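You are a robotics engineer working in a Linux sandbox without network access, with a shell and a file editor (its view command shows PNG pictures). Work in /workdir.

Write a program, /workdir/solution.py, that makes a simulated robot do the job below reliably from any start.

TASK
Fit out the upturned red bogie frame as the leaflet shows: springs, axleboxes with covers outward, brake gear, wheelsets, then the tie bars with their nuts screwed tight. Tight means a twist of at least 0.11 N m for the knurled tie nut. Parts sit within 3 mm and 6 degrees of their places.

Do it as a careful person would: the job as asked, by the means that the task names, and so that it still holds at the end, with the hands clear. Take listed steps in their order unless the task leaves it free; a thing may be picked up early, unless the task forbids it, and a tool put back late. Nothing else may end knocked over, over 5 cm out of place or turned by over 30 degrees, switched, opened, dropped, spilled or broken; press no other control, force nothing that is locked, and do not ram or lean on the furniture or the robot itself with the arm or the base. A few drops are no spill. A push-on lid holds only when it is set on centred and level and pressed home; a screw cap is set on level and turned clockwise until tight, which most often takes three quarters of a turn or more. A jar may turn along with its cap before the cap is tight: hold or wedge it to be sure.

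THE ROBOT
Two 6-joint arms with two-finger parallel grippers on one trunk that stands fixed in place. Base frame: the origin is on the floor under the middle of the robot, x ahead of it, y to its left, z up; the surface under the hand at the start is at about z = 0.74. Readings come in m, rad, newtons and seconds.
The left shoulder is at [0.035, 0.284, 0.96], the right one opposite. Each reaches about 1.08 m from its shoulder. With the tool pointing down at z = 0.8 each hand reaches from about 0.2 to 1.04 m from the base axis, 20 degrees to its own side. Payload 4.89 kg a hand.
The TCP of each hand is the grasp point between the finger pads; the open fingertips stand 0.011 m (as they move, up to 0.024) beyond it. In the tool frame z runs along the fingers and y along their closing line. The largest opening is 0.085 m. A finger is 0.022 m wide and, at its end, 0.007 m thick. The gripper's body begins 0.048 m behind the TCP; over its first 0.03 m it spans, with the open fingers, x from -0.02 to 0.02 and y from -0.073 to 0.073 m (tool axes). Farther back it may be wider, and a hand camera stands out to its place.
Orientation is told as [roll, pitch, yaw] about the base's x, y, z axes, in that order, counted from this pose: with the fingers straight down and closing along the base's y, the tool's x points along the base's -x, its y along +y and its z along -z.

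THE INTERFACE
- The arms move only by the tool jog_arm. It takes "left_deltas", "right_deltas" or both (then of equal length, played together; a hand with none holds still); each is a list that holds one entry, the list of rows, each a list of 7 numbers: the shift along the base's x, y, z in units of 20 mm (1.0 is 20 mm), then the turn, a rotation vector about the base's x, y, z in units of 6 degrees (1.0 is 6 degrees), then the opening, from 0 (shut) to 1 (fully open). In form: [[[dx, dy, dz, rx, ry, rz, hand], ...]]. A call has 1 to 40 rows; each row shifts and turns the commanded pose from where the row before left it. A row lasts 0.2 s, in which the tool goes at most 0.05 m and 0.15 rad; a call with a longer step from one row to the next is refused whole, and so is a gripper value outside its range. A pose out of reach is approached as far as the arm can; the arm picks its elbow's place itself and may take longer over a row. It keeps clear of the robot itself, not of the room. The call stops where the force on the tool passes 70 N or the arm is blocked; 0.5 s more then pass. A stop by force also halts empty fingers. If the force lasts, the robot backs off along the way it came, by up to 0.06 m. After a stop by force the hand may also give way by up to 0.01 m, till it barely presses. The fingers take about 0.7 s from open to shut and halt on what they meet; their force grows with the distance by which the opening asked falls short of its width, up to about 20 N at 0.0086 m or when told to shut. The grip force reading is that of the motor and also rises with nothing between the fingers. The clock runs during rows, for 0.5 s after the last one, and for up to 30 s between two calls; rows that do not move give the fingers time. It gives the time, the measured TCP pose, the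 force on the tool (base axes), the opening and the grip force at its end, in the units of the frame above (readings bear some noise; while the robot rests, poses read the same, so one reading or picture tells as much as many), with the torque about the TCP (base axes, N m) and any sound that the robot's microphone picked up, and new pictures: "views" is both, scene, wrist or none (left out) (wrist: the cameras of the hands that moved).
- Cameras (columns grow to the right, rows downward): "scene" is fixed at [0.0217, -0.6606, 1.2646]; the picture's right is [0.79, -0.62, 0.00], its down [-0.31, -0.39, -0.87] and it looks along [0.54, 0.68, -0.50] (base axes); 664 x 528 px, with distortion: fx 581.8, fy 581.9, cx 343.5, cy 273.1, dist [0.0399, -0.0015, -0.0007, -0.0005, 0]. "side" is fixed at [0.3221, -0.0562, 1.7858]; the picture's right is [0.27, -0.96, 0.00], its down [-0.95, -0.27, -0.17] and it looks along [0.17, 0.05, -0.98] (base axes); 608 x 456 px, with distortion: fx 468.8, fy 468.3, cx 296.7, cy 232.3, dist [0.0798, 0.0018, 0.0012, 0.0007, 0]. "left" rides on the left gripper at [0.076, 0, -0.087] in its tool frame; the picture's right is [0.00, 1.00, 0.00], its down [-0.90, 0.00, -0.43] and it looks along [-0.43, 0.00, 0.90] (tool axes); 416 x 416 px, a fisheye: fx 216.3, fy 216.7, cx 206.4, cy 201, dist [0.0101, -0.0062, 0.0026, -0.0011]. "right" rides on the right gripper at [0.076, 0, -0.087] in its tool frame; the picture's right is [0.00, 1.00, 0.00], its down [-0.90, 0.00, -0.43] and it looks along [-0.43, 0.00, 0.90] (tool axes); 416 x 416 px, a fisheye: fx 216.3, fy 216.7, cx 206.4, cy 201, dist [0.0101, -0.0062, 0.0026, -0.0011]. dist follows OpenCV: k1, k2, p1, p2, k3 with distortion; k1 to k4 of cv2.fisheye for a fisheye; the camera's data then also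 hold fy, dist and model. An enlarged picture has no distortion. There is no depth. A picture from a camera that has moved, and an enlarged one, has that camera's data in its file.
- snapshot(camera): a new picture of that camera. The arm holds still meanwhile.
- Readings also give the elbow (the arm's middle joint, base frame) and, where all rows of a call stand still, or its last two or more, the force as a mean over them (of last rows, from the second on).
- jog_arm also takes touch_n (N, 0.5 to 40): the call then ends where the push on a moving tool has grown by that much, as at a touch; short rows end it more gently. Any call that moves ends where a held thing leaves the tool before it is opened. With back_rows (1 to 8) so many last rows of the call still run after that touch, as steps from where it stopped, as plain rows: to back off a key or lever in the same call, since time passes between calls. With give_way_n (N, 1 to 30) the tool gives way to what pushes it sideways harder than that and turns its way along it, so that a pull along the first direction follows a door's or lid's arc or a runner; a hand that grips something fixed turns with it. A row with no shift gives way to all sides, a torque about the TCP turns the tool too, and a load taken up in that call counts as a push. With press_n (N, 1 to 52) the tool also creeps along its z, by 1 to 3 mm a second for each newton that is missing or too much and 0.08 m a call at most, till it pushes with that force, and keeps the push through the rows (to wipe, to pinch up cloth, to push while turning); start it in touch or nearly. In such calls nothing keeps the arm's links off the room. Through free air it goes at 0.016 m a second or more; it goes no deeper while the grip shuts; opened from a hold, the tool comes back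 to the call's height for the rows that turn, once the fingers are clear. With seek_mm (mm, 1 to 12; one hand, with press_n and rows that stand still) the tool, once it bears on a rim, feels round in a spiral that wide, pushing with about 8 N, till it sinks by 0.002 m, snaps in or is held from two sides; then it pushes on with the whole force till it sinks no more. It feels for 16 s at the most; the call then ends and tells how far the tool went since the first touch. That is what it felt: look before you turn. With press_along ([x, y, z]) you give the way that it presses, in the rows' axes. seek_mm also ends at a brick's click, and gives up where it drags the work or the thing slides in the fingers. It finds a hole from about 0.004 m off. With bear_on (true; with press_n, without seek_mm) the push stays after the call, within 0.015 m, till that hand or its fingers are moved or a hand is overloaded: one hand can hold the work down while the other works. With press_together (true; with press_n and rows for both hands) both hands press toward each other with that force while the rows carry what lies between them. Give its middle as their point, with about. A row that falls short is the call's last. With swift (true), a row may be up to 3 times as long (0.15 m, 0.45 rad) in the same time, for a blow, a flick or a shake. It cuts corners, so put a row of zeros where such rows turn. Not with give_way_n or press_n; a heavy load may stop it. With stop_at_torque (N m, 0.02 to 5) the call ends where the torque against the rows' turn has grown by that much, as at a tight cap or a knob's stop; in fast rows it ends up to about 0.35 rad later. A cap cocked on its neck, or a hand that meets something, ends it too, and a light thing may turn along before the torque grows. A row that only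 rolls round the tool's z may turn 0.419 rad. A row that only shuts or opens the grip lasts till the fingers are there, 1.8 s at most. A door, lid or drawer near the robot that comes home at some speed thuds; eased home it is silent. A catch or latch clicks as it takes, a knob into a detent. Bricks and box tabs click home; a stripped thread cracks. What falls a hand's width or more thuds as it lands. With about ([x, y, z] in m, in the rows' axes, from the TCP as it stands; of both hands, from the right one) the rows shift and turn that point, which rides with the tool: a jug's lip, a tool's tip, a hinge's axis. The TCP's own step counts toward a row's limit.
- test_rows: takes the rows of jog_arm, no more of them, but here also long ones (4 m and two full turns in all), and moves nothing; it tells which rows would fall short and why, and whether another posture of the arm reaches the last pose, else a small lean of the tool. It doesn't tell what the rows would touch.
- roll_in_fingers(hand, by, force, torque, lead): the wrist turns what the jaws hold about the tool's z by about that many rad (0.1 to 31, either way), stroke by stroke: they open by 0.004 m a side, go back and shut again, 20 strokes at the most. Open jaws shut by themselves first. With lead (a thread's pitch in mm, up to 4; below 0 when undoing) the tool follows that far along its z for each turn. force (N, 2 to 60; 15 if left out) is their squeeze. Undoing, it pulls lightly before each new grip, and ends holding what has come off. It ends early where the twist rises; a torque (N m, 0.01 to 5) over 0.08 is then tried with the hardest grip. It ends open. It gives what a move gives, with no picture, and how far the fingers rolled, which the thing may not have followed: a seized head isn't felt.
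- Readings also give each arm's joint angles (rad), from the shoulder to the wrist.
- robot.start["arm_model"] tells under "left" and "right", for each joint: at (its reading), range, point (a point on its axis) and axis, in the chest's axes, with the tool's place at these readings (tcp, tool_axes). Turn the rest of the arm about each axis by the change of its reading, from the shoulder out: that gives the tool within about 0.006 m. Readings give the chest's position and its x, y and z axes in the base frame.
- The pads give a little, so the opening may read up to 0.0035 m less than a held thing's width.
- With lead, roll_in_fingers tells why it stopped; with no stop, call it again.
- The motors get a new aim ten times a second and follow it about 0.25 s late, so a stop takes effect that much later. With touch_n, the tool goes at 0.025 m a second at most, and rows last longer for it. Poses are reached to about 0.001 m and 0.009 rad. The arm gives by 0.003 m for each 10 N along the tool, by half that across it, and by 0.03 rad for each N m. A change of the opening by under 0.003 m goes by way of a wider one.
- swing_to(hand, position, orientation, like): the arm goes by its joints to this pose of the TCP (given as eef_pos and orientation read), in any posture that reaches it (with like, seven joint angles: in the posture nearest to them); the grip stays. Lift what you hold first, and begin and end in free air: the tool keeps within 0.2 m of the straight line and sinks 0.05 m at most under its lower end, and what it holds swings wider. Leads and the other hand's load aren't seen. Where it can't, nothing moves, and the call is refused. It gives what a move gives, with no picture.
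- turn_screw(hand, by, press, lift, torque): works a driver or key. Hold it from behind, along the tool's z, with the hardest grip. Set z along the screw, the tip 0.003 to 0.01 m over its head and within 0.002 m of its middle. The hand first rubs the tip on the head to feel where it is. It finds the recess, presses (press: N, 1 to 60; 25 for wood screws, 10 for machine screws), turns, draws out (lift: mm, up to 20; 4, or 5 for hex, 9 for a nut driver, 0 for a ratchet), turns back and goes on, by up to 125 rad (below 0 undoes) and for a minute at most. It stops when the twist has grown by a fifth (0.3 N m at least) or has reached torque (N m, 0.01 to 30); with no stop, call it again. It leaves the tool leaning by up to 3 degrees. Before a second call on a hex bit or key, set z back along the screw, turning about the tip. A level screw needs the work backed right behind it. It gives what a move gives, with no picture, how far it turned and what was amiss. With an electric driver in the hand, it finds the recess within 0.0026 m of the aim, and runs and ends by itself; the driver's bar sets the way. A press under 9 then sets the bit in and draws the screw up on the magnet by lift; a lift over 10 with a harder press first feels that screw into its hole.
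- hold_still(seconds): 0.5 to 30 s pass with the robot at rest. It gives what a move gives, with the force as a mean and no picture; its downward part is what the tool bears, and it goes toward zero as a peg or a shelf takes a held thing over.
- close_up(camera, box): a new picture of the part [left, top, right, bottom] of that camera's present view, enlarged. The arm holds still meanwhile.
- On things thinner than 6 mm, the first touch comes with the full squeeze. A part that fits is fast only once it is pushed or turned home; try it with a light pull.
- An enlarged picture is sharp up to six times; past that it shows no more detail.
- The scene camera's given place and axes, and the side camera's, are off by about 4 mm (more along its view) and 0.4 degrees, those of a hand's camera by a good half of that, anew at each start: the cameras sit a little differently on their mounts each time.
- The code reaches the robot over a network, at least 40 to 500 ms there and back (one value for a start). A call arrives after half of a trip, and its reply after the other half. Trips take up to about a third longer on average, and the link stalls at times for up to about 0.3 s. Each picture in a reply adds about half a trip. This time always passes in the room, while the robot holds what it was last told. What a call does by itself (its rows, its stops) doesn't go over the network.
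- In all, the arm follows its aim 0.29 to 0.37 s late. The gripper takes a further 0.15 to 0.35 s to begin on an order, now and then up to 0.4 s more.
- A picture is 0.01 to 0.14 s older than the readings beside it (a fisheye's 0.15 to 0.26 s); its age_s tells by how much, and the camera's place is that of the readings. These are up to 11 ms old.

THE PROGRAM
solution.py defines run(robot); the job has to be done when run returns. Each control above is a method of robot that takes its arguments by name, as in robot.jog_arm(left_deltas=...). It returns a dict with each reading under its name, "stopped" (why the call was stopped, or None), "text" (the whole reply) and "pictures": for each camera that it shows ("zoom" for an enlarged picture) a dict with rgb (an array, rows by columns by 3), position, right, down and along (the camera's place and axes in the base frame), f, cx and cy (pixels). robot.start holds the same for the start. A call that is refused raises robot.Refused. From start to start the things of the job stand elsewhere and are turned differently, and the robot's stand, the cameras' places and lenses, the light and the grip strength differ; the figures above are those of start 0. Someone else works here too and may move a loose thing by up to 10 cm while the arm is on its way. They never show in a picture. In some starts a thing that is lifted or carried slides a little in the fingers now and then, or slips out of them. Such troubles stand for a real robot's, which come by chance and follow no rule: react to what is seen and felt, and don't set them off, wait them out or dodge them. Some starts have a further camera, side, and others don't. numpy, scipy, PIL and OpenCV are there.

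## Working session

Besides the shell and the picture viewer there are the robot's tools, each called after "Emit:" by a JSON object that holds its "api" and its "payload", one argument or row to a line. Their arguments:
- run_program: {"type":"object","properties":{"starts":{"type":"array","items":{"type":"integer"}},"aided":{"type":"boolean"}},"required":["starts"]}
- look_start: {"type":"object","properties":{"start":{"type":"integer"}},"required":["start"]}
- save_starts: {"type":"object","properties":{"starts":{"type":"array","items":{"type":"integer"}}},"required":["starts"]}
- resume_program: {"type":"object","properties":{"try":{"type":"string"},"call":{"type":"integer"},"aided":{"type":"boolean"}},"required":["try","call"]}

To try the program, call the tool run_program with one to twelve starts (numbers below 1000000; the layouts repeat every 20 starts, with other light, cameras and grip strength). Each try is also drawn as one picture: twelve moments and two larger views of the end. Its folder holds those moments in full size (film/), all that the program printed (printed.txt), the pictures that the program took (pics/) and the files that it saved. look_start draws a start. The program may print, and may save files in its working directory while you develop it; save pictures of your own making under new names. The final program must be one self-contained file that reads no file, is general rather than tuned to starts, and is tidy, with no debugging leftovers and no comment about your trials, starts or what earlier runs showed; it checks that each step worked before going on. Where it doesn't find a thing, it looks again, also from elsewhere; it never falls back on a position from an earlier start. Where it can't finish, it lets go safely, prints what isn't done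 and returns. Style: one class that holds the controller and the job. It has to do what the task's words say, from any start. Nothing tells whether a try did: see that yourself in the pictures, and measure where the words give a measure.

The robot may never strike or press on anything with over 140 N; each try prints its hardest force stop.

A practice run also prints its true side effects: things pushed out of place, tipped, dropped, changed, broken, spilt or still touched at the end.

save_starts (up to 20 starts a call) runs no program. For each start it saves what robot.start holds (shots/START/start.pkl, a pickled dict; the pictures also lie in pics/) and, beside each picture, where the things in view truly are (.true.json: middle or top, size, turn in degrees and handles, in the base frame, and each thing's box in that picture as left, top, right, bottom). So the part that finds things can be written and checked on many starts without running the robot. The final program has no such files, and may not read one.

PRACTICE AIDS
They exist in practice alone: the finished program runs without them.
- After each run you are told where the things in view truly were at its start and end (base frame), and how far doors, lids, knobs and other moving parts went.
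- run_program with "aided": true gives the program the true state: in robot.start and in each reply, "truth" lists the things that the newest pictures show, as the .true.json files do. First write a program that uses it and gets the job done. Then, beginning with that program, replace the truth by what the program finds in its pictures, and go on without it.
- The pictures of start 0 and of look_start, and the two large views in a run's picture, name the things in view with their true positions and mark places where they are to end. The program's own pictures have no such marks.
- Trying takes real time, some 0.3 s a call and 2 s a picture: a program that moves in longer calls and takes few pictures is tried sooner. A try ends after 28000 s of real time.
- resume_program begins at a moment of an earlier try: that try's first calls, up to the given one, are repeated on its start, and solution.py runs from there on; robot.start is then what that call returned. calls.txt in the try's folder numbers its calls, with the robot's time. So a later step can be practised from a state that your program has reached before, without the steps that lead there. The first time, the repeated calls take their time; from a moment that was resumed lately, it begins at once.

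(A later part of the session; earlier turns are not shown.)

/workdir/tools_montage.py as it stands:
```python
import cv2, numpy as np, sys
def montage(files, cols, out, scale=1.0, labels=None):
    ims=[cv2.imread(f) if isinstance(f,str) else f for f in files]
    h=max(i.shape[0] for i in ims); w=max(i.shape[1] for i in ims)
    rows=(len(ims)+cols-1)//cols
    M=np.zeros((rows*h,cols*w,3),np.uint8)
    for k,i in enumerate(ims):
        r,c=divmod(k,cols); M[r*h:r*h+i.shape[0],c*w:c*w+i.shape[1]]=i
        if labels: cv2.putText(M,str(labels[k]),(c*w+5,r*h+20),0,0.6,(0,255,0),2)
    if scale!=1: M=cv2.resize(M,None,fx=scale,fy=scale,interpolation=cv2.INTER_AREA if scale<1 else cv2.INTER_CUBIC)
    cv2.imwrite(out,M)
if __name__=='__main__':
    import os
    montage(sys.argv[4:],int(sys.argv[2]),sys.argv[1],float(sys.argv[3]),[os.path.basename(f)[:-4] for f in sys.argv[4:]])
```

```bash
cd /workdir && cat src/e_arm.py src/f_scene.py
```

```text
# ---------------------------------------------------------------------------------------------------- the job

SURFACE = 0.74
TRAVEL_HEIGHT = SURFACE + 0.165
WRIST_OFFSET = 0.134
HOVER_HEIGHT = 0.1
STAND_OFF = 0.035
DROP = 8 * MM
RELEASE_PLAY = 8 * MM
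TOUCH = 5
NUT_TORQUE = 0.15


def tool_pose(values):
    """The tool's pose from its position, its lean (a level rotation vector) and its yaw."""
    return pose(values[:3], [*values[3:5], 0]) @ pose(turn=values[5] * Z) @ pose(turn=FINGERS_DOWN)


def middle_yaw(arm, position):
    """The yaw at which the last joint stands in the middle of its range."""
    x, y = position[:2] - arm.shoulder[:2]
    return np.arctan2(y, x) + arm.side * np.arcsin(min(1, WRIST_OFFSET / np.hypot(x, y)))


def tool_values(arm, T):
    lean = swing(-Z, T[:3, 2])
    level = pose(turn=-lean)[:3, :3] @ T[:3, :3] @ FINGERS_DOWN
    middle = middle_yaw(arm, T[:3, 3])
    return np.r_[T[:3, 3], lean[:2], middle + (np.arctan2(level[1, 0], level[0, 0]) - middle + np.pi) % (2 * np.pi) - np.pi]


def viewpoint(target, away, yaw=0.0, pitch=0.0, slant=CAMERA_SLANT):
    """The tool's pose whose camera sees the target from so far away, `slant` off the fingers' direction."""
    turn = pose(turn=yaw * Z) @ pose(turn=pitch * Y) @ pose(turn=FINGERS_DOWN)
    return nudged(turn, target - apply(turn, MOUNT[:3, 3] + away * np.array([-np.sin(slant), 0, np.cos(slant)])))


def in_reach(arm, T):
    """Whether the arm is long enough for this pose of the tool, with its wrist above the work."""
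    wrist = apply(T, -0.242 * Z)
    aside = pose(turn=middle_yaw(arm, wrist) * Z)[:3, 1]
    forearm_end = wrist - 0.1 * unit(np.cross(T[:3, 2], aside)) + WRIST_OFFSET * arm.side * aside
    return np.linalg.norm(forearm_end - arm.shoulder) < 0.795 and forearm_end[2] > SURFACE + 0.15


def leaned(arm, T, pivot):
    """The tool's pose, leaned about the pivot as far as it takes to reach it."""
    axis = unit(np.cross(pivot - arm.shoulder, Z))
    leans = (pose(pivot, angle * axis) @ pose(-pivot) @ T for angle in np.arange(0, 1, 0.04))
    return next((lean for lean in leans if in_reach(arm, lean)), T)


def raised(arm, T):
    T = nudged(T, max(0, TRAVEL_HEIGHT - T[2, 3]) * Z)
    return leaned(arm, T, T[:3, 3])


def path_through(arm, goals, stride, twist):
    """Poses from the arm's aim through the goals, no farther apart than `stride` and `twist`."""
    path = [arm.aim]
    for goal in goals:
        a, b = tool_values(arm, path[-1]), tool_values(arm, goal)
        shift, lean, yaw = (np.linalg.norm(v) for v in np.split(b - a, [3, 5]))
        path += [tool_pose(v) for v in np.linspace(a, b, 2 + int(max(shift / stride, (lean + yaw) / twist)))[1:]]
    return path


def rows_along(arm, path):
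    return {arm.name + "_deltas": [[np.r_[shift / 0.02, np.degrees(turn) / 6, arm.opening / FULL_GAP].tolist()
                                    for shift, turn in map(change, path, path[1:])]]}


def grips(part, holds, yaw):
    """Ways to pinch the part, the plainest and nearest to the yaw first; `held` is its pose in the shut hand."""
    facing, options = tool_pose([0, 0, 0, 0, 0, yaw])[:3, 1], []
    up = part.pose[:3, 2] if tilt_of(part.pose) < 0.7 else Z
    for rank, hold in enumerate(holds):
        for spin in spins(24 if part.kind.round else 2):
            closing = (part.pose @ spin)[:3, :3] @ hold.axis
            down, slope = unit(closing * (closing @ up) - up), np.arcsin(np.clip(closing[2], -1, 1))
            square = pose(apply(part.pose, hold.point), np.c_[np.cross(closing, down), closing, down])
            options += [(0.5 * rank + abs(slope) - 0.05 * facing @ closing + 3 * abs(roll) + 2 * abs(lean)
                         + 40 * abs(shift) + 150 * lift + cramp, hold, square, roll, lean, shift, lift, play, margin)
                        for roll in ((0,) if part.kind.round else (0, 0.2, -0.2, 0.4, -0.4)) if abs(slope) < 0.8
                        for lean in (0, 0.15, -0.15, 0.3, -0.3, 0.6, -0.6, 0.95, -0.95)
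                        for shift in hold.shifts for lift in mm(0, 2, 4)
                        for play, margin, cramp in ((16, 7, 0), (14, 2.5, 0.25), (8, 2, 0.6))]
    for _, hold, square, roll, lean, shift, lift, play, margin in sorted(options, key=lambda option: option[0]):
        offset = pose(turn=lean * Y) @ pose([shift, 0, hold.depth - lift - tip_reach(hold.width)])
        yield Record(tool=square @ pose(turn=roll * X) @ offset, held=inverse(square @ offset) @ part.pose,
                     width=hold.width, gap=hold.width + play * MM, margin=margin * MM)


def require(condition, complaint):
    if not condition:
        raise RuntimeError(complaint)


class BogieFitter:
    """Drives both arms through the job. A step that didn't work raises RuntimeError and is tried anew."""

    def __init__(self, robot):
        self.robot = robot
        self.arms = [Record(name=name, side=side, shoulder=np.array([0.06, 0.42 * side, 0.96]), opening=FULL_GAP,
                            camera=Record(fix=pose()), parked=False, load=None, grip=None)
                     for name, side in (("right", -1), ("left", 1))]
        self.read(robot.start)
        for arm in self.arms:
            arm.aim, arm.samples = arm.tool, 1
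        self.frame = self.board = self.wanted = None
        self.fixtures, self.loose, self.fitted = [], [], []

    # ------------------------------------------------------------------------------------------------ moving

    def read(self, reply):
        for arm in self.arms:
            turn = Rotation.from_euler("xyz", reply[arm.name + "_orientation"]).as_matrix() @ FINGERS_DOWN
            arm.tool, arm.gap = pose(reply[arm.name + "_eef_pos"], turn), reply[arm.name + "_finger_gap"]
        return reply

    def move(self, arm, *goals, gap=None, stride=0.04, rest=0, **options):
        """Takes the tool through the goals and tells whether it got there.

        The tool hunts round the commanded pose, which can't be read; `arm.aim` is a running estimate of it.
        """
        arm.opening = arm.opening if gap is None else min(gap, FULL_GAP)
        path = path_through(arm, goals, stride, 0.145)
        path += [path[-1]] * rest
        for first in range(0, len(path) - 1, 40):
            leg = path[first:first + 41]
            stopped = self.read(self.robot.jog_arm(**rows_along(arm, leg), **options))["stopped"]
            shift, turn = change(leg[-1], arm.tool)
            way = unit(change(leg[0], leg[-1])[0])
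            short = way * (shift @ way) * bool(stopped)
            astray = np.linalg.norm(shift - short) > 5 * MM or np.linalg.norm(turn) > 0.03
            arm.samples = 1 if astray else min(arm.samples + 1, 7)
            arm.aim = nudged(leg[-1], short + (shift - short) / arm.samples, turn / arm.samples)
            if stopped or astray:
                return False
        return True

    def can_pass(self, arm, *goals):
        """Asks the robot whether the arm gets through these poses without meeting the robot itself."""
        return "fall short" not in self.robot.test_rows(**rows_along(arm, path_through(arm, goals, 0.3, 0.8)))["text"]

    def park(self, arm):
        if not arm.parked:
            self.move(arm, raised(arm, arm.aim), tool_pose([0.48, 0.52 * arm.side, SURFACE + 0.33, 0, 0, 0]))
            arm.parked = True

    def travel(self, arm, goal, gap=None):
        """Parks the other arm and goes to the goal over the top of the work."""
        self.park(self.arms[arm.side < 0])
        arm.parked = False
        self.move(arm, raised(arm, arm.aim), raised(arm, goal), goal, gap=gap, rest=2)

    def settle(self, arm, goal):
        """Waits till the tool stands right on the goal."""
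        for _ in range(5):
            error = change(arm.tool, goal)[0]
            require(np.linalg.norm(error) < 7 * MM, "the hand didn't get to its place")
            if np.linalg.norm(error * [1, 1, 0.5]) < 0.6 * MM:
                return
            self.move(arm, goal)

    def arm_for(self, point):
        return min(self.arms, key=lambda arm: np.linalg.norm(point - arm.shoulder) + 0.04 * arm.parked)

    def hand_of(self, arm):
        return Record(body=fingers(round(arm.gap / MM)), pose=arm.tool)

    # ------------------------------------------------------------------------------------------------ looking

    def look(self, arm, target, half):
        """An enlarged picture of what lies within `half` of the target, from where the hand is."""
        lens = self.robot.start["pictures"][arm.name]
        *across, depth = apply(inverse(arm.tool @ MOUNT), target)
        corners = (across + np.array([[-half], [half]])) / max(depth, 0.02)
        corners = unit(corners) * np.arctan(np.linalg.norm(corners, axis=1, keepdims=True))
        box = np.clip([lens["cx"], lens["cy"]] + lens["f"] * corners, 0, lens["rgb"].shape[1::-1])
        reply = self.robot.close_up(camera=arm.name, box=box.round().astype(int).ravel().tolist())
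        return make_view(reply["pictures"]["zoom"], arm.camera, self.hand_of(arm))

    def look_from(self, arm, target, half, *stand):
        self.travel(arm, leaned(arm, viewpoint(target, *stand), target), gap=0 if arm.load else FULL_GAP)
        return self.look(arm, target, half)

    def look_round(self, arm, thing):
        """Two pictures of the thing, from the sides where the least stands in the way."""
        middle, radius, points = middle_of(thing), thing.body.radius, apply(thing.pose, thing.body.points)
        stands = [(0.24 + 0.8 * radius, yaw, 0, 0.55 - 1.3 * radius)
                  for yaw in middle_yaw(arm, middle) + np.arange(-2.4, 2.5, 0.8)]
        turns = abs(np.array(stands)[:, 1] - tool_values(arm, arm.aim)[5])
        eyes = [apply(leaned(arm, viewpoint(middle, *stand), middle), MOUNT[:3, 3]) for stand in stands]
        worth = [unscreened(points, eye, self.things(but=thing)).mean() for eye in eyes] - 0.03 * turns
        first = np.argmax(worth[:-2] + worth[2:])
        return [self.look_from(arm, middle, radius + 0.03, *stands[k]) for k in sorted([first, first + 2], key=turns.item)]

    # ------------------------------------------------------------------------------------------------ the bench

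    def things(self, but=None):
        return [thing for thing in (self.frame, *self.fixtures, *self.fitted, *self.loose) if thing is not but]

    def forget(self, part):
        self.loose = [other for other in self.loose if other is not part]

    def find_level(self, body, around, yaws, views, span, step):
        """The best match of a large solid that stands level near a point."""
        seeds = sweep(body, pose(around), [pose(turn=yaw * Z) for yaw in yaws], views, [], span, step)
        screens = [] if body is FRAME else [self.frame]
        return max((refine(body, T, views, screens, 2 * step, np.r_[mm(50, 50, 0.01), 1e-5, 1e-5, 0.3])
                    for _, T in seeds[:3]), key=lambda match: match.gain)

    def set_frame(self, match):
        self.frame = match
        for part in self.fitted:
            part.pose = match.pose @ part.seat

    def find_frame(self, arms, cameras=()):
        """Looks for the frame from above, then measures it from several sides; that also trues the `cameras`."""
        for x, y in (0.56, 0), (0.5, 0.15), (0.5, -0.15), (0.7, 0.1), (0.7, -0.1):
            around = np.array([x, y, SURFACE + BOARD_SIZE[2]])
            view = self.look_from(arms[0], around + 0.03 * Z, 0.27, 0.5, 0, 0, 0.3)
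            match = self.find_level(FRAME, around, np.arange(0, np.pi, 0.06), [view], 0.2, 4 * MM)
            if match.quality < 0.4:
                continue
            views = [self.look_from(arm, match.pose[:3, 3] + [0, aside, 0.05], 0.42 * away, away, yaw, pitch)
                     for arm in arms for away, yaw, pitch, aside in
                     [(0.27, 1.5, 0.44, -0.04), (0.25, 1.5, -0.15, 0.05), (0.24, 0, -0.2, 0.06 * arm.side),
                      (0.25, -1.5, -0.15, -0.05), (0.38, -1.5, 0.44, 0)]]
            for spread in mm(8, 2):
                self.set_frame(match)
                match = refine(FRAME, match.pose, views, self.fitted, spread, np.r_[mm(20, 20, 3), 1e-4, 1e-4, 0.1],
                               cameras=cameras)
            if match.quality > 0.45:
                return self.set_frame(match)
        raise RuntimeError("the frame wasn't found")

    def follow_frame(self, views, screens):
        """Trues the frame's pose on close pictures, and tells whether it is still there."""
        slack = np.r_[mm(2, 2, 0.05), 1e-5, 1e-5, 0.006]
        match = max((refine(FRAME, self.frame.pose, views, [*self.fitted, *screens], spread, slack * spread / MM)
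                     for spread in mm(0.8, 4)), key=lambda match: match.quality)
        if match.quality > 0.42:
            self.set_frame(match)
        return match.quality > 0.42

    def find_leaflet(self):
        """The leaflet stands close behind the board, and the hand has to keep off it."""
        foot = self.frame.pose[:3, 3] + [0.3, 0, -BOARD_SIZE[2]]
        for arm in self.arms[::-1]:
            view = self.look_from(arm, foot + [0.03, 0, 0.11], 0.3, 0.5, 0, -0.3, 0.3)
            match = self.find_level(LEAFLET, foot, np.arange(-0.6, 0.6, 0.03), [view], 0.2, 6 * MM)
            if match.quality > 0.4:
                return self.fixtures.append(match)

    def look_over(self, point, yaw):
        arm = self.arm_for(point)
        return self.look_from(arm, point, 0.15, 0.42, -arm.side * yaw, np.clip(1.5 * (0.6 - point[0]), 0, 0.35))

    def survey(self, lap):
        """Looks over the whole bench, in each lap from another side and farther out."""
        middle = self.frame.pose[:3, 3]
        strips = np.linspace(0.4 + 0.04 * lap, -0.4 - 0.04 * lap, 5)
        views = [self.look_over(middle + [x, y, 0], 0.9 * lap)
                 for k, y in enumerate(strips) for x in (-0.07, 0.17 + 0.03 * lap)[::(-1) ** k]]
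        if not self.board:
            match = self.find_level(BOARD, middle + [0.04, 0, -BOARD_SIZE[2]], np.arange(-0.3, 0.3, 0.015), views, 0.12, 4 * MM)
            self.board = match if match.quality > 0.4 else None
        if self.board:
            self.scan(views, thorough=lap > 0)

    # ------------------------------------------------------------------------------------------------ finding parts

    def grounds(self, point, body, span):
        """The planes that a part near the point may rest on, with their slack: level, or over the board's edge."""
        x, y, _ = apply(inverse(self.frame.pose), point)
        found = [(self.frame.pose @ pose([x, y, 14 * MM]), LEVEL_SLACK)] * int(abs(x) < 0.135 and abs(y) < 0.085)
        local = apply(inverse(self.board.pose), point) * [1, 1, 0]
        beyond = abs(local[:2]) - BOARD_SIZE[:2]
        levels = [BOARD_SIZE[2]] * int(beyond.max() < span) + [0] * int(beyond.max() > -span)
        found += [(self.board.pose @ pose(local + level * Z), LEVEL_SLACK) for level in levels]
        for axis in np.nonzero((beyond > -span) & (beyond < body.radius + span))[0]:
            out = np.eye(3)[axis] * np.sign(local[axis])
            edge = local - beyond[axis] * out + BOARD_SIZE[2] * Z
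            found += [(self.board.pose @ pose(edge, slope * np.cross(Z, out)) @ pose(beyond[axis] * out), TILTED_SLACK)
                      for slope in ((0.08, 0.22, 0.38) if body.radius > 0.03 else (0.27, 0.5))]
        return found

    def is_borne(self, match, tilted):
        """Whether the board and the table would bear the part in this pose."""
        on_board = inverse(self.board.pose) @ match.pose
        on_table = apply(on_board, match.body.corners)[:, 2].min() < 3 * MM
        over_board = (abs(apply(on_board, match.body.middle)[:2]) < BOARD_SIZE[:2] + 2 * MM).all()
        gap = clearance(match.body, match.pose, [self.board, self.frame], 3 * MM)
        return gap > -2.5 * MM and (on_table and gap < 2 * MM if tilted else on_table or over_board)

    def match_part(self, kind, T, views, slack):
        """A part matched to the pictures; its `credit` is its gain, less what speaks against it."""
        match, tilted = refine(kind.body, T, views, self.things(), kind.step, slack), slack is TILTED_SLACK
        doubt = 0.06 * tilted + 0.2 * (not self.is_borne(match, tilted))
        if not kind.colour[0] < tint_of(match, views) < kind.colour[1]:
            match.quality, match.gain = 0, -1
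        return Record(**vars(match), credit=match.gain - doubt * abs(match.gain), kind=kind, slack=slack,
                      sure=False, troubles=0)

    def identify(self, point, kinds, views, span, fallen, hints=()):
        """The part that best explains the pictures, with its middle near the point or about as a hint has it.

        Without a span, the point may lie anywhere on the part.
        """
        matches = [self.match_part(hint.kind, hint.pose, views, TILTED_SLACK) for hint in hints]
        for kind in kinds:
            poses = kind.upright + kind.fallen * (fallen or kind.round)
            seeds = [(score, T, slack) for ground, slack in self.grounds(point, kind.body, span or 0.015)
                     for score, T in sweep(kind.body, ground, poses, views, self.things(), span, kind.step)[:4 if span else 2]]
            matches += [self.match_part(kind, T, views, slack)
                        for _, T, slack in sorted(seeds, key=lambda seed: -seed[0])[:8 if span else 4]]
        best = max(matches, key=lambda match: match.credit)
        if span:
            matches.append(self.match_part(best.kind, best.pose, views, TILTED_SLACK))
            matches += [self.match_part(best.kind, best.pose @ other, views, best.slack)
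                        for other in (pose(turn=np.pi * Z), *map(pose, 1.5 * best.kind.step * AROUND))]
        return max(matches, key=lambda match: match.credit)

    def scan(self, views, thorough):
        """Notes the parts that these pictures show and that aren't known yet."""
        border = 0.12 if thorough else 0.07
        spots = []
        for view in views:
            tint = np.pad(view.tint, 7, mode="edge")
            for column, row in corners_in(view):
                point = point_at(view, np.array([column, row]), SURFACE + 0.018)
                x, y, _ = apply(inverse(self.board.pose), point)
                if -BOARD_SIZE[0] - 0.035 < x < BOARD_SIZE[0] + 0.2 and abs(y) < BOARD_SIZE[1] + border:
                    spots.append((view, row, column, point, tint[row:row + 15, column:column + 15]))
        for kinds in [WHEELSET], [BEAM], BRASS_KINDS, [BAR]:
            colour, apart, tried = kinds[0].colour, min(kind.body.radius for kind in kinds) / 2, []
            for view, row, column, point, tint in spots:
                if (np.mean((tint > colour[0]) & (tint < colour[1])) < 0.3
                        or any(np.linalg.norm(point - other) < apart for other in tried)
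                        or covered(view, [view.hand, *self.things()], 5)[row, column]):
                    continue
                tried.append(point)
                near = [other for other in views if in_picture(other, project(other, point + apart * AROUND)).any()]
                match = self.identify(point, kinds, near, None, thorough)
                if match.quality > 0.25:
                    self.loose.append(match)

    def inspect(self, guess):
        """Measures a loose part anew from close by; where it isn't there, looks over the surroundings."""
        point = middle_of(guess)
        views = self.look_round(self.arm_for(point), guess)
        self.forget(guess)
        kinds = BRASS_KINDS if is_brass(guess.kind) else [guess.kind]
        part = self.identify(point, kinds, views, 0.012, False, [guess])
        if part.quality < 0.58:
            part = self.identify(point, kinds, views, 0.022, True, [guess])
        if part.quality > 0.38:
            part.sure, part.troubles = True, guess.troubles
            self.loose.append(part)
            return part
        return None

    def find(self, kind):
        """A loose part of this kind, freshly measured."""
        def priority(part):
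            way = min(np.linalg.norm(middle_of(part) - arm.tool[:3, 3]) for arm in self.arms)
            return (0, part.troubles, way) if part.kind is kind else (1, part.quality)

        for lap in 1, 2, 3:
            while suspects := [part for part in self.loose
                               if part.kind is kind or is_brass(kind) and is_brass(part.kind) and not part.sure]:
                part = self.inspect(min(suspects, key=priority))
                if part and part.kind is kind:
                    return part
            require(lap < 3, f"no {kind.name} was found")
            self.survey(lap)
```

```bash
cd /workdir && cat src/g_plan.py src/h_handle.py
```

```text
    # ------------------------------------------------------------------------------------------------ planning

    def room_at(self, arm, T, gaps, things, enough):
        """How far the hand stays from the things with the tool at T; negative where it can't be there."""
        if not in_reach(arm, T) or abs(tool_values(arm, T)[5] - middle_yaw(arm, T[:3, 3])) > 2.75:
            return -1
        sunk_board = Record(body=BOARD, pose=nudged(self.board.pose, (MM - enough) * Z))
        for body in *(fingers(round(gap / MM)) for gap in gaps), HOUSING:
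            if enough < 0 or apply(T, body.corners)[:, 2].min() < self.board.pose[2, 3] + MM:
                return -1
            enough = clearance(body, T, [sunk_board, *things], enough)
        return enough

    def best_target(self, arm, grip, targets, most_lean, things):
        """Of these poses for the gripped part, the one with most room for the hand and the least turn, if any."""
        best, yaw = (-np.inf, None), tool_values(arm, grip.tool)[5]
        for target, T in zip(targets, targets @ inverse(grip.held)):
            if -T[2, 2] > np.cos(most_lean):
                room = self.room_at(arm, T, (grip.width, grip.width + RELEASE_PLAY), things, 4 * MM)
                worth = room / MM - abs(tool_values(arm, T)[5] - yaw)
                if room > MM and worth > best[0]:
                    best = worth, target
        return best[1]

    def plan(self, part, holds, targets, most_lean):
        """The plainest grip that takes the part to one of the target poses, with its `arm` and `target`, if any."""
        things, nearest = self.things(but=part), self.arm_for(middle_of(part))
        for arm in (nearest, self.arms[nearest.side < 0]) if len(targets) else ():
            yaw = middle_yaw(arm, middle_of(part))
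            possible = (grip for grip in grips(part, holds, yaw)
                        if -(targets[:, 2, :3] @ grip.held[2, :3]).min() > np.cos(most_lean)
                        and self.room_at(arm, grip.tool, (grip.gap, grip.width), things, grip.margin) >= grip.margin)
            for grip in itertools.islice(possible, 25):
                grip.arm, grip.target = arm, self.best_target(arm, grip, targets, most_lean, things)
                if grip.target is None:
                    continue
                ends = grip.tool, grip.target @ inverse(grip.held)
                self.park(self.arms[arm.side < 0])
                if self.can_pass(arm, *(T for end in ends for T in (raised(arm, end), end, raised(arm, end)))):
                    return grip
        return None

    def resting_places(self, part, turns, headings):
        """Poses of the part just above the nearest clear stretches of the board."""
        things, on_board = self.things(but=part), apply(inverse(self.board.pose), middle_of(part))
        spots = sorted(itertools.product(np.arange(-0.12, 0.13, 0.03), np.arange(-0.36, 0.37, 0.03)),
                       key=lambda spot: np.linalg.norm(spot - on_board[:2] * [0.5, 0.9]))
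        poses, places = stances(part.body, turns, headings), []
        for room, spot in itertools.product((0.05, 0.03, 0.012), spots):
            for T in pose([*spot, BOARD_SIZE[2] + DROP]) @ poses if len(places) < 3 * len(poses) else ():
                if ((abs(apply(T, part.body.corners)[:, :2]) < BOARD_SIZE[:2] - 0.01).all()
                        and clearance(part.body, self.board.pose @ T, things, room) >= room):
                    places.append(self.board.pose @ T)
        return np.array([place @ twin for place in places for twin in part.kind.twins[[0, -1]]])

    # ------------------------------------------------------------------------------------------------ handling

    def holds(self, arm):
        return bool(arm.load) and abs(arm.gap - arm.grip.width) < 3 * MM

    def pick(self, part, grip):
        arm, in_part = grip.arm, inverse(part.pose) @ grip.tool
        self.travel(arm, grip.tool @ pose(-STAND_OFF * Z), gap=grip.gap)
        view = self.look(arm, middle_of(part), part.body.radius + 0.02)
        match = refine(part.body, part.pose, [view], self.things(but=part), 1.5 * MM, np.r_[mm(1, 1, 0.1), 1e-3, 1e-3, 0.02])
        require(match.quality > 0.35, f"the {part.kind.name} is no longer where it was")
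        goal = grip.tool = match.pose @ in_part
        self.move(arm, goal @ pose(-0.7 * STAND_OFF * Z), touch_n=TOUCH)
        self.settle(arm, goal @ pose(-0.7 * STAND_OFF * Z))
        self.move(arm, goal, stride=4 * MM, rest=1, touch_n=TOUCH)
        require(np.linalg.norm(change(arm.tool, goal)[0]) < 3 * MM, f"the fingers met something by the {part.kind.name}")
        self.move(arm, gap=0, rest=2)
        require(abs(arm.gap - grip.width) < 2.2 * MM, f"the fingers didn't shut squarely on the {part.kind.name}")
        grip.held = pose(apply(inverse(arm.tool), goal[:3, 3]) * [1, 0, 1]) @ grip.held
        arm.load, arm.grip = part, grip
        self.forget(part)

    def release(self, arm, gap):
        """Takes the push off, opens the fingers a little and draws them straight back."""
        self.move(arm, nudged(arm.aim, max(0, arm.tool[2, 3] - arm.aim[2, 3]) * Z))
        self.move(arm, gap=gap, rest=2)
        arm.load = None
        back = arm.aim @ pose(-0.02 * Z)
        self.move(arm, back, raised(arm, back), stride=0.02)

    def set_down(self, arm, target):
        part, goal = arm.load, target @ inverse(arm.grip.held)
        self.travel(arm, nudged(goal, 0.015 * Z))
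        require(self.holds(arm), f"the {part.kind.name} slipped out")
        self.settle(arm, nudged(goal, 0.015 * Z))
        self.move(arm, nudged(goal, -(DROP + 4 * MM) * Z), stride=2 * MM, touch_n=3)
        self.release(arm, arm.grip.gap)
        part.pose, part.sure = nudged(target, -DROP * Z), False
        self.loose.append(part)

    def relocate(self, part, seat):
        """Takes a part that can't be fitted as it lies to a clear spot, and turns it as far toward fitting as it goes."""
        heading = pose(turn=(self.frame.pose @ seat)[:3, :3]) @ pose(turn=-Z)
        sides = [turn for turn in part.kind.tumbles if np.linalg.norm(turn) < 2]
        for turns, headings in [([0 * X], heading @ spins(5, 2.5)), ([0 * X], spins(12)), (sides, spins(12)),
                                (part.kind.tumbles, spins(12))]:
            if turns and (grip := self.plan(part, part.kind.holds, self.resting_places(part, turns, headings), 1.0)):
                self.pick(part, grip)
                return self.set_down(grip.arm, grip.target)
        raise RuntimeError(f"the {part.kind.name} can't be gripped where it lies")

    def look_at_load(self, arm):
        """Measures how the part sits in the fingers now, and trues the frame's pose on the same pictures."""
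        part, grip = arm.load, arm.grip
        part.pose = arm.tool @ grip.held
        ends = apply(part.pose, part.body.middle + 0.9 * part.body.radius * np.array([X, -X]))
        aims = [middle_of(part), max(ends, key=lambda end: end @ arm.tool[:3, 0])]
        views = [self.look(arm, aim, 0.055) for aim in aims[:1 + int(part.body.radius > 0.04)]]
        match = max((refine(part.body, arm.tool @ nudged(grip.held, slide * Z, pitch * Y), views, [], MM, HELD_SLACK,
                            arm.tool[:3, :3])
                     for slide in mm(0, -3, 3, 6, 9) for pitch in (0, -0.06, 0.06)), key=lambda match: match.gain)
        require(match.quality > 0.3, f"the {part.kind.name} has shifted in the fingers")
        part.pose, grip.held = match.pose, inverse(arm.tool) @ match.pose
        return self.follow_frame(views, [part])

    def insert(self, arm, seat):
        """Lowers the held part into its seat; where it catches on the way, lifts it and measures again."""
        part, kind = arm.load, arm.load.kind

        def tool_at(height):
            return self.frame.pose @ nudged(seat, height * Z) @ inverse(arm.grip.held)

        hover = HOVER_HEIGHT - apply(seat, part.body.corners)[:, 2].min()
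        self.travel(arm, tool_at(hover))
        for miss in 0.7 * MM * np.array([0 * X, 0 * X, *AROUND]):
            require(self.holds(arm), f"the {kind.name} slipped out")
            if not self.look_at_load(arm):
                self.find_frame([arm])
                self.travel(arm, tool_at(hover))
                self.look_at_load(arm)
            for gate, stride in zip(kind.gates, mm(5, 2)):
                if not self.move(arm, nudged(tool_at(gate), miss), stride=stride, rest=1, touch_n=TOUCH):
                    break
                self.settle(arm, nudged(tool_at(gate), miss))
            else:
                self.move(arm, nudged(tool_at(kind.proud - 3 * MM), miss), stride=2 * MM, touch_n=TOUCH)
            require(self.holds(arm), f"the {kind.name} slipped out")
            if arm.tool[2, 3] < tool_at(kind.proud + 2.5 * MM)[2, 3]:
                return self.release(arm, arm.grip.width + RELEASE_PLAY)
            self.move(arm, tool_at(hover), stride=0.01, rest=2)
        raise RuntimeError(f"the {kind.name} doesn't go into its place")

    def part_in(self, kind, seat):
        """The part in this seat with its `height` over it, if it sits rightly; one that doesn't counts as loose."""
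        place = Record(body=kind.body, pose=self.frame.pose @ seat)
        arm = min(self.arms, key=lambda arm: arm.parked)
        views = self.look_round(arm, place)
        if not self.follow_frame(views, [place]):
            self.find_frame([arm])
            place.pose = self.frame.pose @ seat
            views = self.look_round(arm, place)
        self.loose = [part for part in self.loose if np.linalg.norm(middle_of(part) - middle_of(place)) > 0.02]
        part = max((self.match_part(kind, self.frame.pose @ seat @ pose(height * Z) @ spin, views, SEATED_SLACK)
                    for height in np.arange(0, kind.gates[-1], 3 * MM) for spin in spins(4 if kind.body.wire else 1)),
                   key=lambda match: match.gain)
        *aside, part.height = apply(inverse(self.frame.pose @ seat), middle_of(part)) - kind.body.middle
        if part.quality < 0.35:
            return None
        if np.hypot(*aside) < 2.5 * MM and part.height < kind.proud + 2.5 * MM and tilt_of(part.pose) < 0.1:
            part.seat = seat
            return part
        self.loose.append(part)
        return None

    def tighten(self, nut):
        """Takes the nut anew, square on its stud, and runs it down till the twist rises."""
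        arm, stud = min(self.arms, key=lambda arm: arm.parked), (self.frame.pose @ nut.seat)[:3, 3]
        goal = tool_pose([*stud + (nut.height + 2.5 * MM + tip_reach(15 * MM)) * Z, 0, 0, middle_yaw(arm, stud)])
        self.travel(arm, nudged(goal, 0.02 * Z), gap=0.03)
        self.settle(arm, nudged(goal, 0.02 * Z))
        self.move(arm, goal, stride=4 * MM, rest=1, touch_n=TOUCH)
        self.settle(arm, goal)
        for _ in range(6):
            reply = self.read(self.robot.roll_in_fingers(hand=arm.name, by=31, lead=1, torque=NUT_TORQUE))
            arm.aim, arm.samples = arm.tool, 1
            if reply["stopped"]:
                break
        self.release(arm, 0.03)
        require("twist" in (reply["stopped"] or ""), "the nut didn't come tight")
        nut = self.part_in(NUT, nut.seat)
        require(nut and nut.height < 1.5 * MM, "the nut isn't down on the tie bar")

    # ------------------------------------------------------------------------------------------------ the steps

    def bring(self, kind, seat):
        """Puts a loose part of this kind into the seat."""
        for _ in range(4):
            part = self.wanted = self.find(kind)
            if grip := self.plan(part, kind.holds[:1], self.frame.pose @ seat @ kind.twins, 0.35):
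                self.pick(part, grip)
                return self.insert(grip.arm, inverse(self.frame.pose) @ grip.target)
            self.relocate(part, seat)
        raise RuntimeError(f"the {kind.name} can't be brought into a grip for fitting")

    def free_hands(self):
        """Sets down what a hand still holds, and lifts the open hands off the work."""
        for arm in self.arms:
            if arm.load and arm.gap > 3 * MM:
                arm.grip.width, arm.grip.tool, arm.load.pose = arm.gap, arm.tool, arm.tool @ arm.grip.held
                for turns in filter(None, ([0 * X], arm.load.kind.tumbles)):
                    places = self.resting_places(arm.load, turns, spins(12))
                    if (target := self.best_target(arm, arm.grip, places, 1.0, self.things())) is not None:
                        self.set_down(arm, target)
                        break
            if not arm.parked and (not arm.load or arm.gap < 3 * MM):
                self.release(arm, max(arm.opening, arm.gap + RELEASE_PLAY * (arm.opening == 0)))

    def recover(self):
        """After a trouble: frees the hands and looks again round the part that gave it and over the frame."""
        lost = [arm.tool[:3, 3] for arm in self.arms if arm.load and arm.gap < 3 * MM]
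        self.free_hands()
        if part := self.wanted:
            self.wanted = None
            part.troubles += 1
            if any(part is other for other in self.loose) and self.inspect(part):
                return
            for x, y, _ in *lost, middle_of(part):
                self.scan([self.look_over(np.array([x, y, SURFACE]), yaw) for yaw in (0, 1.5)], thorough=True)

    def fit(self, kind, seat):
        """Fills one seat, and sees that it is done."""
        for attempt in range(8):
            try:
                if attempt:
                    self.recover()
                if not (part := attempt and self.part_in(kind, seat)):
                    self.bring(kind, seat)
                    require(part := self.part_in(kind, seat), f"the {kind.name} isn't seen in its place")
                if kind is NUT:
                    self.tighten(part)
                return self.fitted.append(part)
            except (RuntimeError, self.robot.Refused) as trouble:
                print(f"Trying again: {trouble}.")
        raise RuntimeError(f"a {kind.name} couldn't be fitted")

    def run(self):
        try:
            self.find_frame(self.arms, [arm.camera for arm in self.arms])
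            self.find_leaflet()
            for lap in range(3):
                if not self.board:
                    self.survey(lap)
            require(self.board, "the board wasn't found")
            self.fixtures += [Record(body=CHOCKS, pose=part.pose) for part in self.loose if part.kind is WHEELSET]
            for kind in KINDS:
                for seat in kind.seats:
                    self.fit(kind, seat)
        except (RuntimeError, self.robot.Refused) as trouble:
            left = {kind.name: len(kind.seats) - sum(part.kind is kind for part in self.fitted) for kind in KINDS}
            print(f"Stopped: {trouble}. Not fitted:", ", ".join(f"{n} x {name}" for name, n in left.items() if n))
            with contextlib.suppress(RuntimeError, self.robot.Refused):
                self.free_hands()
        for arm in self.arms:
            self.park(arm)


def run(robot):
    BogieFitter(robot).run()
```

```bash
cd /workdir && cat dev.py dv.py ed.py show.py stub.py build.py
```

```text
from dv import *
import dv,traceback
LIMIT=[99]
class Dev(BogieFitter):
    def __init__(s,robot):
        s.out=open('log.txt','w',buffering=1); s.n=0; s.t=0; s.calls=0; s.truth=robot.start.get('truth'); s.tag=''; super().__init__(robot)
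        dv.print=s.trouble; s.troubles=0
    def trouble(s,*a):
        s.log('!!',*a); print('%.0f'%s.t,*a); s.troubles+=1
        if s.troubles>=LIMIT[0]: raise SystemExit
    def log(s,*a): print('%6.1f'%s.t,*a,file=s.out)
    def read(s,r):
        s.last=r; s.t=r['time_s']; s.truth=r.get('truth') or s.truth
        if sys._getframe(1).f_code.co_name=='tighten': s.log('ROLL',[(np.array(r[h+'_eef_pos'])*1e3).round(1) for h in('left','right') if r[h+'_eef_pos'][2]<.9],r['stopped'],[l for l in r['text'].split('\n') if not l.startswith(('left_','right_','time','chest'))])
        return super().read(r)
    def move(s,arm,*goals,**kw):
        if os.path.exists('/workdir/STOP'): raise SystemExit
        ok=super().move(arm,*goals,**kw); f=sys._getframe(1); nm=f.f_code.co_name
        if nm in('travel','settle'): nm=f.f_back.f_code.co_name+'>'+nm[0]
        e=change(goals[-1] if goals else arm.aim,arm.tool); st=s.last['stopped']
        s.log('  mv',arm.name[0],nm,ok,(arm.tool[:3,3]*1e3).round(1),tool_values(arm,arm.tool)[3:].round(2),'e',(e[0]*1e3).round(1),'%.3f'%np.linalg.norm(e[1]),'gap %.1f'%(arm.gap*1e3),s.last[arm.name+'_contact_force'],'' if ok else 'TOUCH' if st and 'as much as was asked' in st else 'STOP '+str([l for l in s.last['text'].split('\n') if not l.startswith(('left_','right_','time','chest'))]))
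        return ok
    def state(s): return dict(frame=s.frame and s.frame.pose,board=s.board and s.board.pose,fixtures=[(f.body is LEAFLET,f.pose) for f in s.fixtures],loose=[(p.kind.name,p.pose) for p in s.loose],fitted=[(p.kind.name,p.seat) for p in s.fitted],fix=[a.camera.fix for a in s.arms],load=[a.load and (a.load.kind.name,a.grip.held) for a in s.arms])
    def look(s,arm,target,half):
        v=super().look(arm,target,half); f=sys._getframe(1)
        while f.f_code.co_name in('look_from','look_round','look_over','<listcomp>','<genexpr>'): f=f.f_back
        s.n+=1; v.name='v%03d_%s%s'%(s.n,f.f_code.co_name,s.tag); A=v.given
        pickle.dump(dict(rgb=v.rgb,f=v.f,cx=v.centre[0],cy=v.centre[1],position=A[:3,3],right=A[:3,0],down=A[:3,1],along=A[:3,2],fix=arm.camera.fix,target=target,state=s.state(),
             read={k:x for k,x in s.last.items() if k.startswith(('left_','right_'))}),open(v.name+'.pkl','wb'))
        s.log('  pic',v.name,v.rgb.shape[:2]); return v
    def show(s,p): return '%s q%.2f %s tilt %.0f'%(p.kind.name,p.quality,(middle_of(p)*1e3).round(1),np.degrees(tilt_of(p.pose)))
    def find_level(s,body,*a):
        m=super().find_level(body,*a); s.log('LEVEL',fmt(m.pose),'q%.2f'%m.quality); return m
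    def find_frame(s,*a):
        super().find_frame(*a); s.log('FRAME',fmt(s.frame.pose),'q%.2f'%s.frame.quality,[fmt(a.camera.fix) for a in s.arms]); s.frame0=s.frame.pose
    def spy(s,fn,*a):
        got=[]; old=dv.refine
        def r(*x,**k): got.append(old(*x,**k)); return got[-1]
        dv.refine=r
        try: return fn(*a),got
        finally: dv.refine=old; s.got=got
    def follow_frame(s,*a):
        ok,got=s.spy(super().follow_frame,*a); m=max(got,key=lambda m:m.quality); d=change(s.frame0,m.pose)
        s.log(' follow',ok,'q%.2f'%m.quality,(d[0]*1e3).round(1),'%.2f'%np.degrees(d[1][2])); return ok
    def look_at_load(s,arm):
        h=arm.grip.held
        try: return s.spy(super().look_at_load,arm)[0]
        finally:
            m=max([m for m in s.got if m.body is not FRAME],key=lambda m:m.gain); d=change(h,arm.grip.held if arm.grip.held is not h else inverse(arm.tool)@m.pose); s.log(' held',arm.load.kind.name,'q%.2f'%m.quality,(d[0]*1e3).round(1),np.degrees(d[1]).round(1))
    def scan(s,*a,**k):
        n=len(s.loose); t=time.process_time(); super().scan(*a,**k); s.log('SCAN',[sum(p.kind is k for p in s.loose) for k in KINDS],'cpu %.0f'%(time.process_time()-t),[s.show(p) for p in s.loose[n:]] if n else '')
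    def identify(s,*a):
        m=super().identify(*a)
        if a[3]: s.log(' ident',s.show(m))
        return m
    def plan(s,part,*a):
        t=time.process_time(); g=super().plan(part,*a)
        s.log(' plan',part.kind.name,g and (g.arm.name,tool_values(g.arm,g.tool)[3:].round(2),tool_values(g.arm,g.target@inverse(g.held))[3:].round(2),(apply(g.held,part.body.middle)*1e3).round(1),'gap %.0f margin %.1f'%(g.gap*1e3,g.margin*1e3)),'cpu %.1f'%(time.process_time()-t)); return g
    def can_pass(s,*a):
        ok=super().can_pass(*a)
        if not ok: s.log('  cannot pass')
        return ok
    def pick(s,part,grip):
        try: s.spy(super().pick,part,grip)
        finally:
            if s.got: m=s.got[0]; d=change(part.pose,m.pose); s.log(' pregrasp',part.kind.name,'q%.2f'%m.quality,(d[0]*1e3).round(1),np.degrees(d[1]).round(1))
    def part_in(s,kind,seat):
        p,got=s.spy(super().part_in,kind,seat); m=p or max([m for m in got if m.body is kind.body],key=lambda m:m.gain); d=inverse(s.frame.pose@seat)@m.pose
        s.log('SEAT',kind.name,bool(p),'q%.2f'%m.quality,((apply(d,kind.body.middle)-kind.body.middle)*1e3).round(1),'tilt %.1f'%np.degrees(tilt_of(d)),'cpu %.0f'%time.process_time()); return p
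    def restore(s,S):
        K={k.name:k for k in KINDS}; s.frame=Record(body=FRAME,pose=S['frame']); s.frame0=S['frame']; s.board=Record(body=BOARD,pose=S['board']); s.fixtures=[Record(body=LEAFLET if l else CHOCKS,pose=T) for l,T in S['fixtures']]
        s.loose=[Record(kind=K[n],body=K[n].body,pose=T,quality=.5,sure=False,troubles=0) for n,T in S['loose']]; s.fitted=[Record(kind=K[n],body=K[n].body,seat=T,pose=S['frame']@T) for n,T in S['fitted']]
        for a,f in zip(s.arms,S['fix']): a.camera.fix=f
def run(robot):
    m=Dev(robot)
    try: m.run(); m.log('END',len(m.fitted)); print('fitted',len(m.fitted))
    except SystemExit: m.log('ABORT')
    except Exception: m.log(traceback.format_exc()); raise
# dev helpers: loads src/*.py into one namespace
import glob,pickle,time,os,sys
os.environ.setdefault('OPENBLAS_NUM_THREADS','1')
SRC=''.join(open(_f).read() for _f in sorted(glob.glob('/workdir/src/*.py')))
import linecache; linecache.cache['SRC']=(len(SRC),None,SRC.splitlines(True),'SRC'); exec(compile(SRC,'SRC','exec'))
cv2.setNumThreads(1)
from tools_montage import montage
np.set_printoptions(suppress=True,linewidth=200)
NOHAND=Record(body=fingers(85),pose=pose([0,0,5]))
def tool_of(r,h): return pose(r[h+'_eef_pos'],Rotation.from_euler('xyz',r[h+'_orientation']).as_matrix()@FINGERS_DOWN)
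def load(f,cam=None):
    p=pickle.load(open(f,'rb')); r=p['read']; h=min(('left','right'),key=lambda h:np.linalg.norm(apply(tool_of(r,h),MOUNT[:3,3])-p['position']))
    v=make_view(p,cam or Record(fix=p.get('fix',pose())),Record(body=fingers(round(r[h+'_finger_gap']/MM)),pose=tool_of(r,h))); v.read=r; v.name=f; v.h=h; v.raw=p; return v
def fmt(T): return '%s %s'%((T[:3,3]*1000).round(1),np.degrees(change(pose(),T)[1]).round(1))
def overlay(v,items,k=2,gamma=.75,screens=()):
    im=cv2.resize((255*(v.rgb[...,::-1]/255)**gamma).astype(np.uint8),None,fx=k,fy=k,interpolation=cv2.INTER_CUBIC)
    for s,T in items:
        P,A=edges_in(v,s,T,screens)
        for u in (project(v,apply(T,P))+.5)*k-.5: cv2.circle(im,tuple(int(x) for x in (u*16).round()),10,(0,255,0),-1,cv2.LINE_AA,4)
    return im
def sub(f,a,b):
    f=f if '.' in f else __import__('glob').glob('/workdir/src/%s_*.py'%f)[0]
    s=open(f).read(); assert s.count(a)==1,(f,a,s.count(a)); open(f,'w').write(s.replace(a,b))
def between(f,a,b,new):
    f=f if '.' in f else __import__('glob').glob('/workdir/src/%s_*.py'%f)[0]
    s=open(f).read(); i=s.index(a); j=s.index(b,i) if b else len(s); open(f,'w').write(s[:i]+new+s[j:])
# show.py run cols scale n1 n2 ... [-o]: montage of saved views, -o overlays the state
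from dev import *
K={k.name:k for k in KINDS}
def get(run,n): return load(glob.glob(f'/workdir/runs/{run}/v{int(n):03d}_*.pkl')[0])
def items(v):
    S=v.raw['state']; it=[(FRAME,S['frame'])]+[(K[n].body,T) for n,T in S['loose']]+[(K[n].body,S['frame']@T) for n,T in S['fitted']]
    return it+[(K[l[0]].body,v.hand.pose@l[1]) for l in S['load'] if l]
def offl(v):
    m=Dev.__new__(Dev); m.out=sys.stdout; m.t=0; m.arms=[Record(name=n,side=s,shoulder=np.array([.06,.42*s,.96]),parked=n!=v.h,aim=v.hand.pose,tool=v.hand.pose,camera=Record(fix=pose()),load=None) for n,s in(('right',-1),('left',1))]
    m.restore(v.raw['state']); m.park=lambda a:0; m.can_pass=lambda *a:True; return m
if __name__=='__main__':
    a=[x for x in sys.argv[1:] if x!='-o']; ims=[]; run=a[0]; L=[]
    for n in a[3:]:
        if '_' in n: run=n; continue
        v=get(run,n); it=items(v) if '-o' in sys.argv else []; k=max(1,float(a[2]))
        im=overlay(v,[],k)
        for i,(b,T) in enumerate(it):
            P,A=edges_in(v,b,T,[Record(body=c,pose=U) for j,(c,U) in enumerate(it) if j!=i])
            for u in (project(v,apply(T,P))+.5)*k-.5: cv2.circle(im,tuple(int(x) for x in (u*16).round()),8,(0,255,0),-1,cv2.LINE_AA,4)
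        ims.append(im); L.append(run[9:]+' '+os.path.basename(v.name)[1:-4])
    montage(ims,int(a[1]),'tmp/a.png',min(1,float(a[2])),L)
import sys; sys.path.insert(0,'/workdir')
from dev import run
import glob
open('/workdir/solution.py','w').write(''.join(open(f).read() for f in sorted(glob.glob('/workdir/src/*.py'))))
```

```bash
cd /workdir; cat t12.py; cat t13.py; cat layouts.py | head -40
```

```text
from show import *
import re
for run in sys.argv[1:]:
    L=open(f'runs/{run}/log.txt').read().split('\n'); i=0; fresh=False; out=[]
    for i,l in enumerate(L):
        if 'pregrasp' in l: fresh=True; V=[]
        if fresh and 'pic' in l and 'look_at_load' in l: V.append(get(run,re.search(r'v(\d+)',l)[1]))
        if fresh and ' held' in l:
            fresh=False; v=V[0]; S=v.raw['state']; name,held=[x for x in S['load'] if x][0]; k=K[name]; tool=v.hand.pose
            t=next(x for x in L[i:] if 'TOUCH' in x or 'release' in x); z=float(re.search(r'\[([^\]]*)\]',t)[1].split()[2])
            implied=z-1e3*(S['frame']@k.seats[0]@pose(k.proud*Z)@inverse(held))[2,3]
            o='%-10s depth %5.1f |'%(name,implied)
            for slack in (np.r_[mm(.1,1,3),.002,.004,.004],np.r_[mm(.3,1,3),.002,.01,.004]):
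                R=[refine(k.body,tool@nudged(held,s*Z),V,[],MM,slack,tool[:3,:3]) for s in mm(0,-3,3,6)]; R.sort(key=lambda m:-m.gain); m=R[0]; d=change(held,inverse(tool)@m.pose)
                other=[r.gain for r in R if abs(r.pose[2,3]-m.pose[2,3])>.001]
                o+=' q%.2f %s %s 2nd %.2f |'%(m.quality,' '.join('%4.1f'%x for x in d[0]*1e3),' '.join('%4.1f'%x for x in np.degrees(d[1])[1:]),max(other+[0])/m.gain)
            print(run[9:],o)
from show import *
import re
for run in sys.argv[1:]:
    L=open(f'runs/{run}/log.txt').read().split('\n'); V=[]; F0=None; o=[]
    for i,l in enumerate(L):
        if 'pic' in l and ('look_at_load' in l or 'part_in' in l): V.append(get(run,re.search(r'v(\d+)',l)[1]))
        if ' follow' in l:
            v=V[0]; S=v.raw['state']; F0=S['frame'] if F0 is None else F0
            scr=[Record(body=K[n].body,pose=F0@T) for n,T in S['fitted']]+[Record(body=K[x[0]].body,pose=v.hand.pose@x[1]) for x in S['load'] if x]
            nm=[k for k in KINDS if k.name in L[i+1]][0]; seat=min(nm.seats,key=lambda s:np.linalg.norm((F0@s)[:2,3]-v.raw['target'][:2]))
            if 'part_in' in v.name: scr.append(Record(body=nm.body,pose=F0@seat))
            a=refine(FRAME,F0,V,scr,.3*MM,np.r_[mm(.1,.1,.05),1e-5,1e-5,1e-4]); b=refine(FRAME,F0,V,scr,2*MM,np.r_[mm(3,3,.05),1e-5,1e-5,.002])
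            o.append('%s %s%-4s %.2f %.2f %s %.2f'%(os.path.basename(v.name)[1:4],'H' if 'load' in v.name else ' ',nm.name[-4:],a.quality,b.quality,'%4.1f %4.1f'%tuple(((b.pose-F0)@seat)[:2,3]*1e3),np.degrees(change(F0,b.pose)[1][2]))); V=[]
    print(run); o=[x.ljust(36) for x in o]
    for i in range(0,len(o),5): print('|'.join(o[i:i+5]))
import json,glob,numpy as np,cv2
from tools_montage import montage
def things(s):
    out=[]
    for f in glob.glob(f'/workdir/shots/{s}/pics/*.true.json'):
        for t in json.load(open(f))['things']:
            if not any(t['name']==o['name'] and np.allclose(t['centre'],o['centre'],atol=.003) for o in out): out.append(t)
    return out
if __name__=='__main__':
  ims=[]
  for s in range(20):
    im=np.full((330,470,3),255,np.uint8); T=things(s)
    P=lambda p:(int(235-(p[1]-.03)*480),int(310-(p[0]-.3)*480))
    for t in T:
        n=t['name']; c=np.array(t['centre']); a=np.radians(t['yaw']); sz=t['size']
        col=(0,0,200) if 'frame' in n else (200,0,0) if 'beam' in n else (0,160,0) if 'spring' in n else (0,120,200) if 'axlebox' in n else (200,0,200) if 'link' in n else (0,200,200) if 'nut' in n else (90,90,90)
        u=np.array([np.cos(a),np.sin(a)]); v=np.array([-u[1],u[0]])
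        pts=np.array([P(c[:2]+i*u*sz[0]/2+j*v*sz[1]/2) for i,j in[(1,1),(1,-1),(-1,-1),(-1,1)]])
        cv2.polylines(im,[pts],True,col,1)
        if t['tilt'] not in (0,90): cv2.putText(im,str(t['tilt']),P(c),0,.45,(0,0,0),1)
    cv2.putText(im,f'{s} n={len(T)}',(3,14),0,.5,(0,0,0),1); cv2.rectangle(im,(0,0),(469,329),(0,0,0)); ims.append(im)
  montage(ims,4,'tmp/a.png')
```

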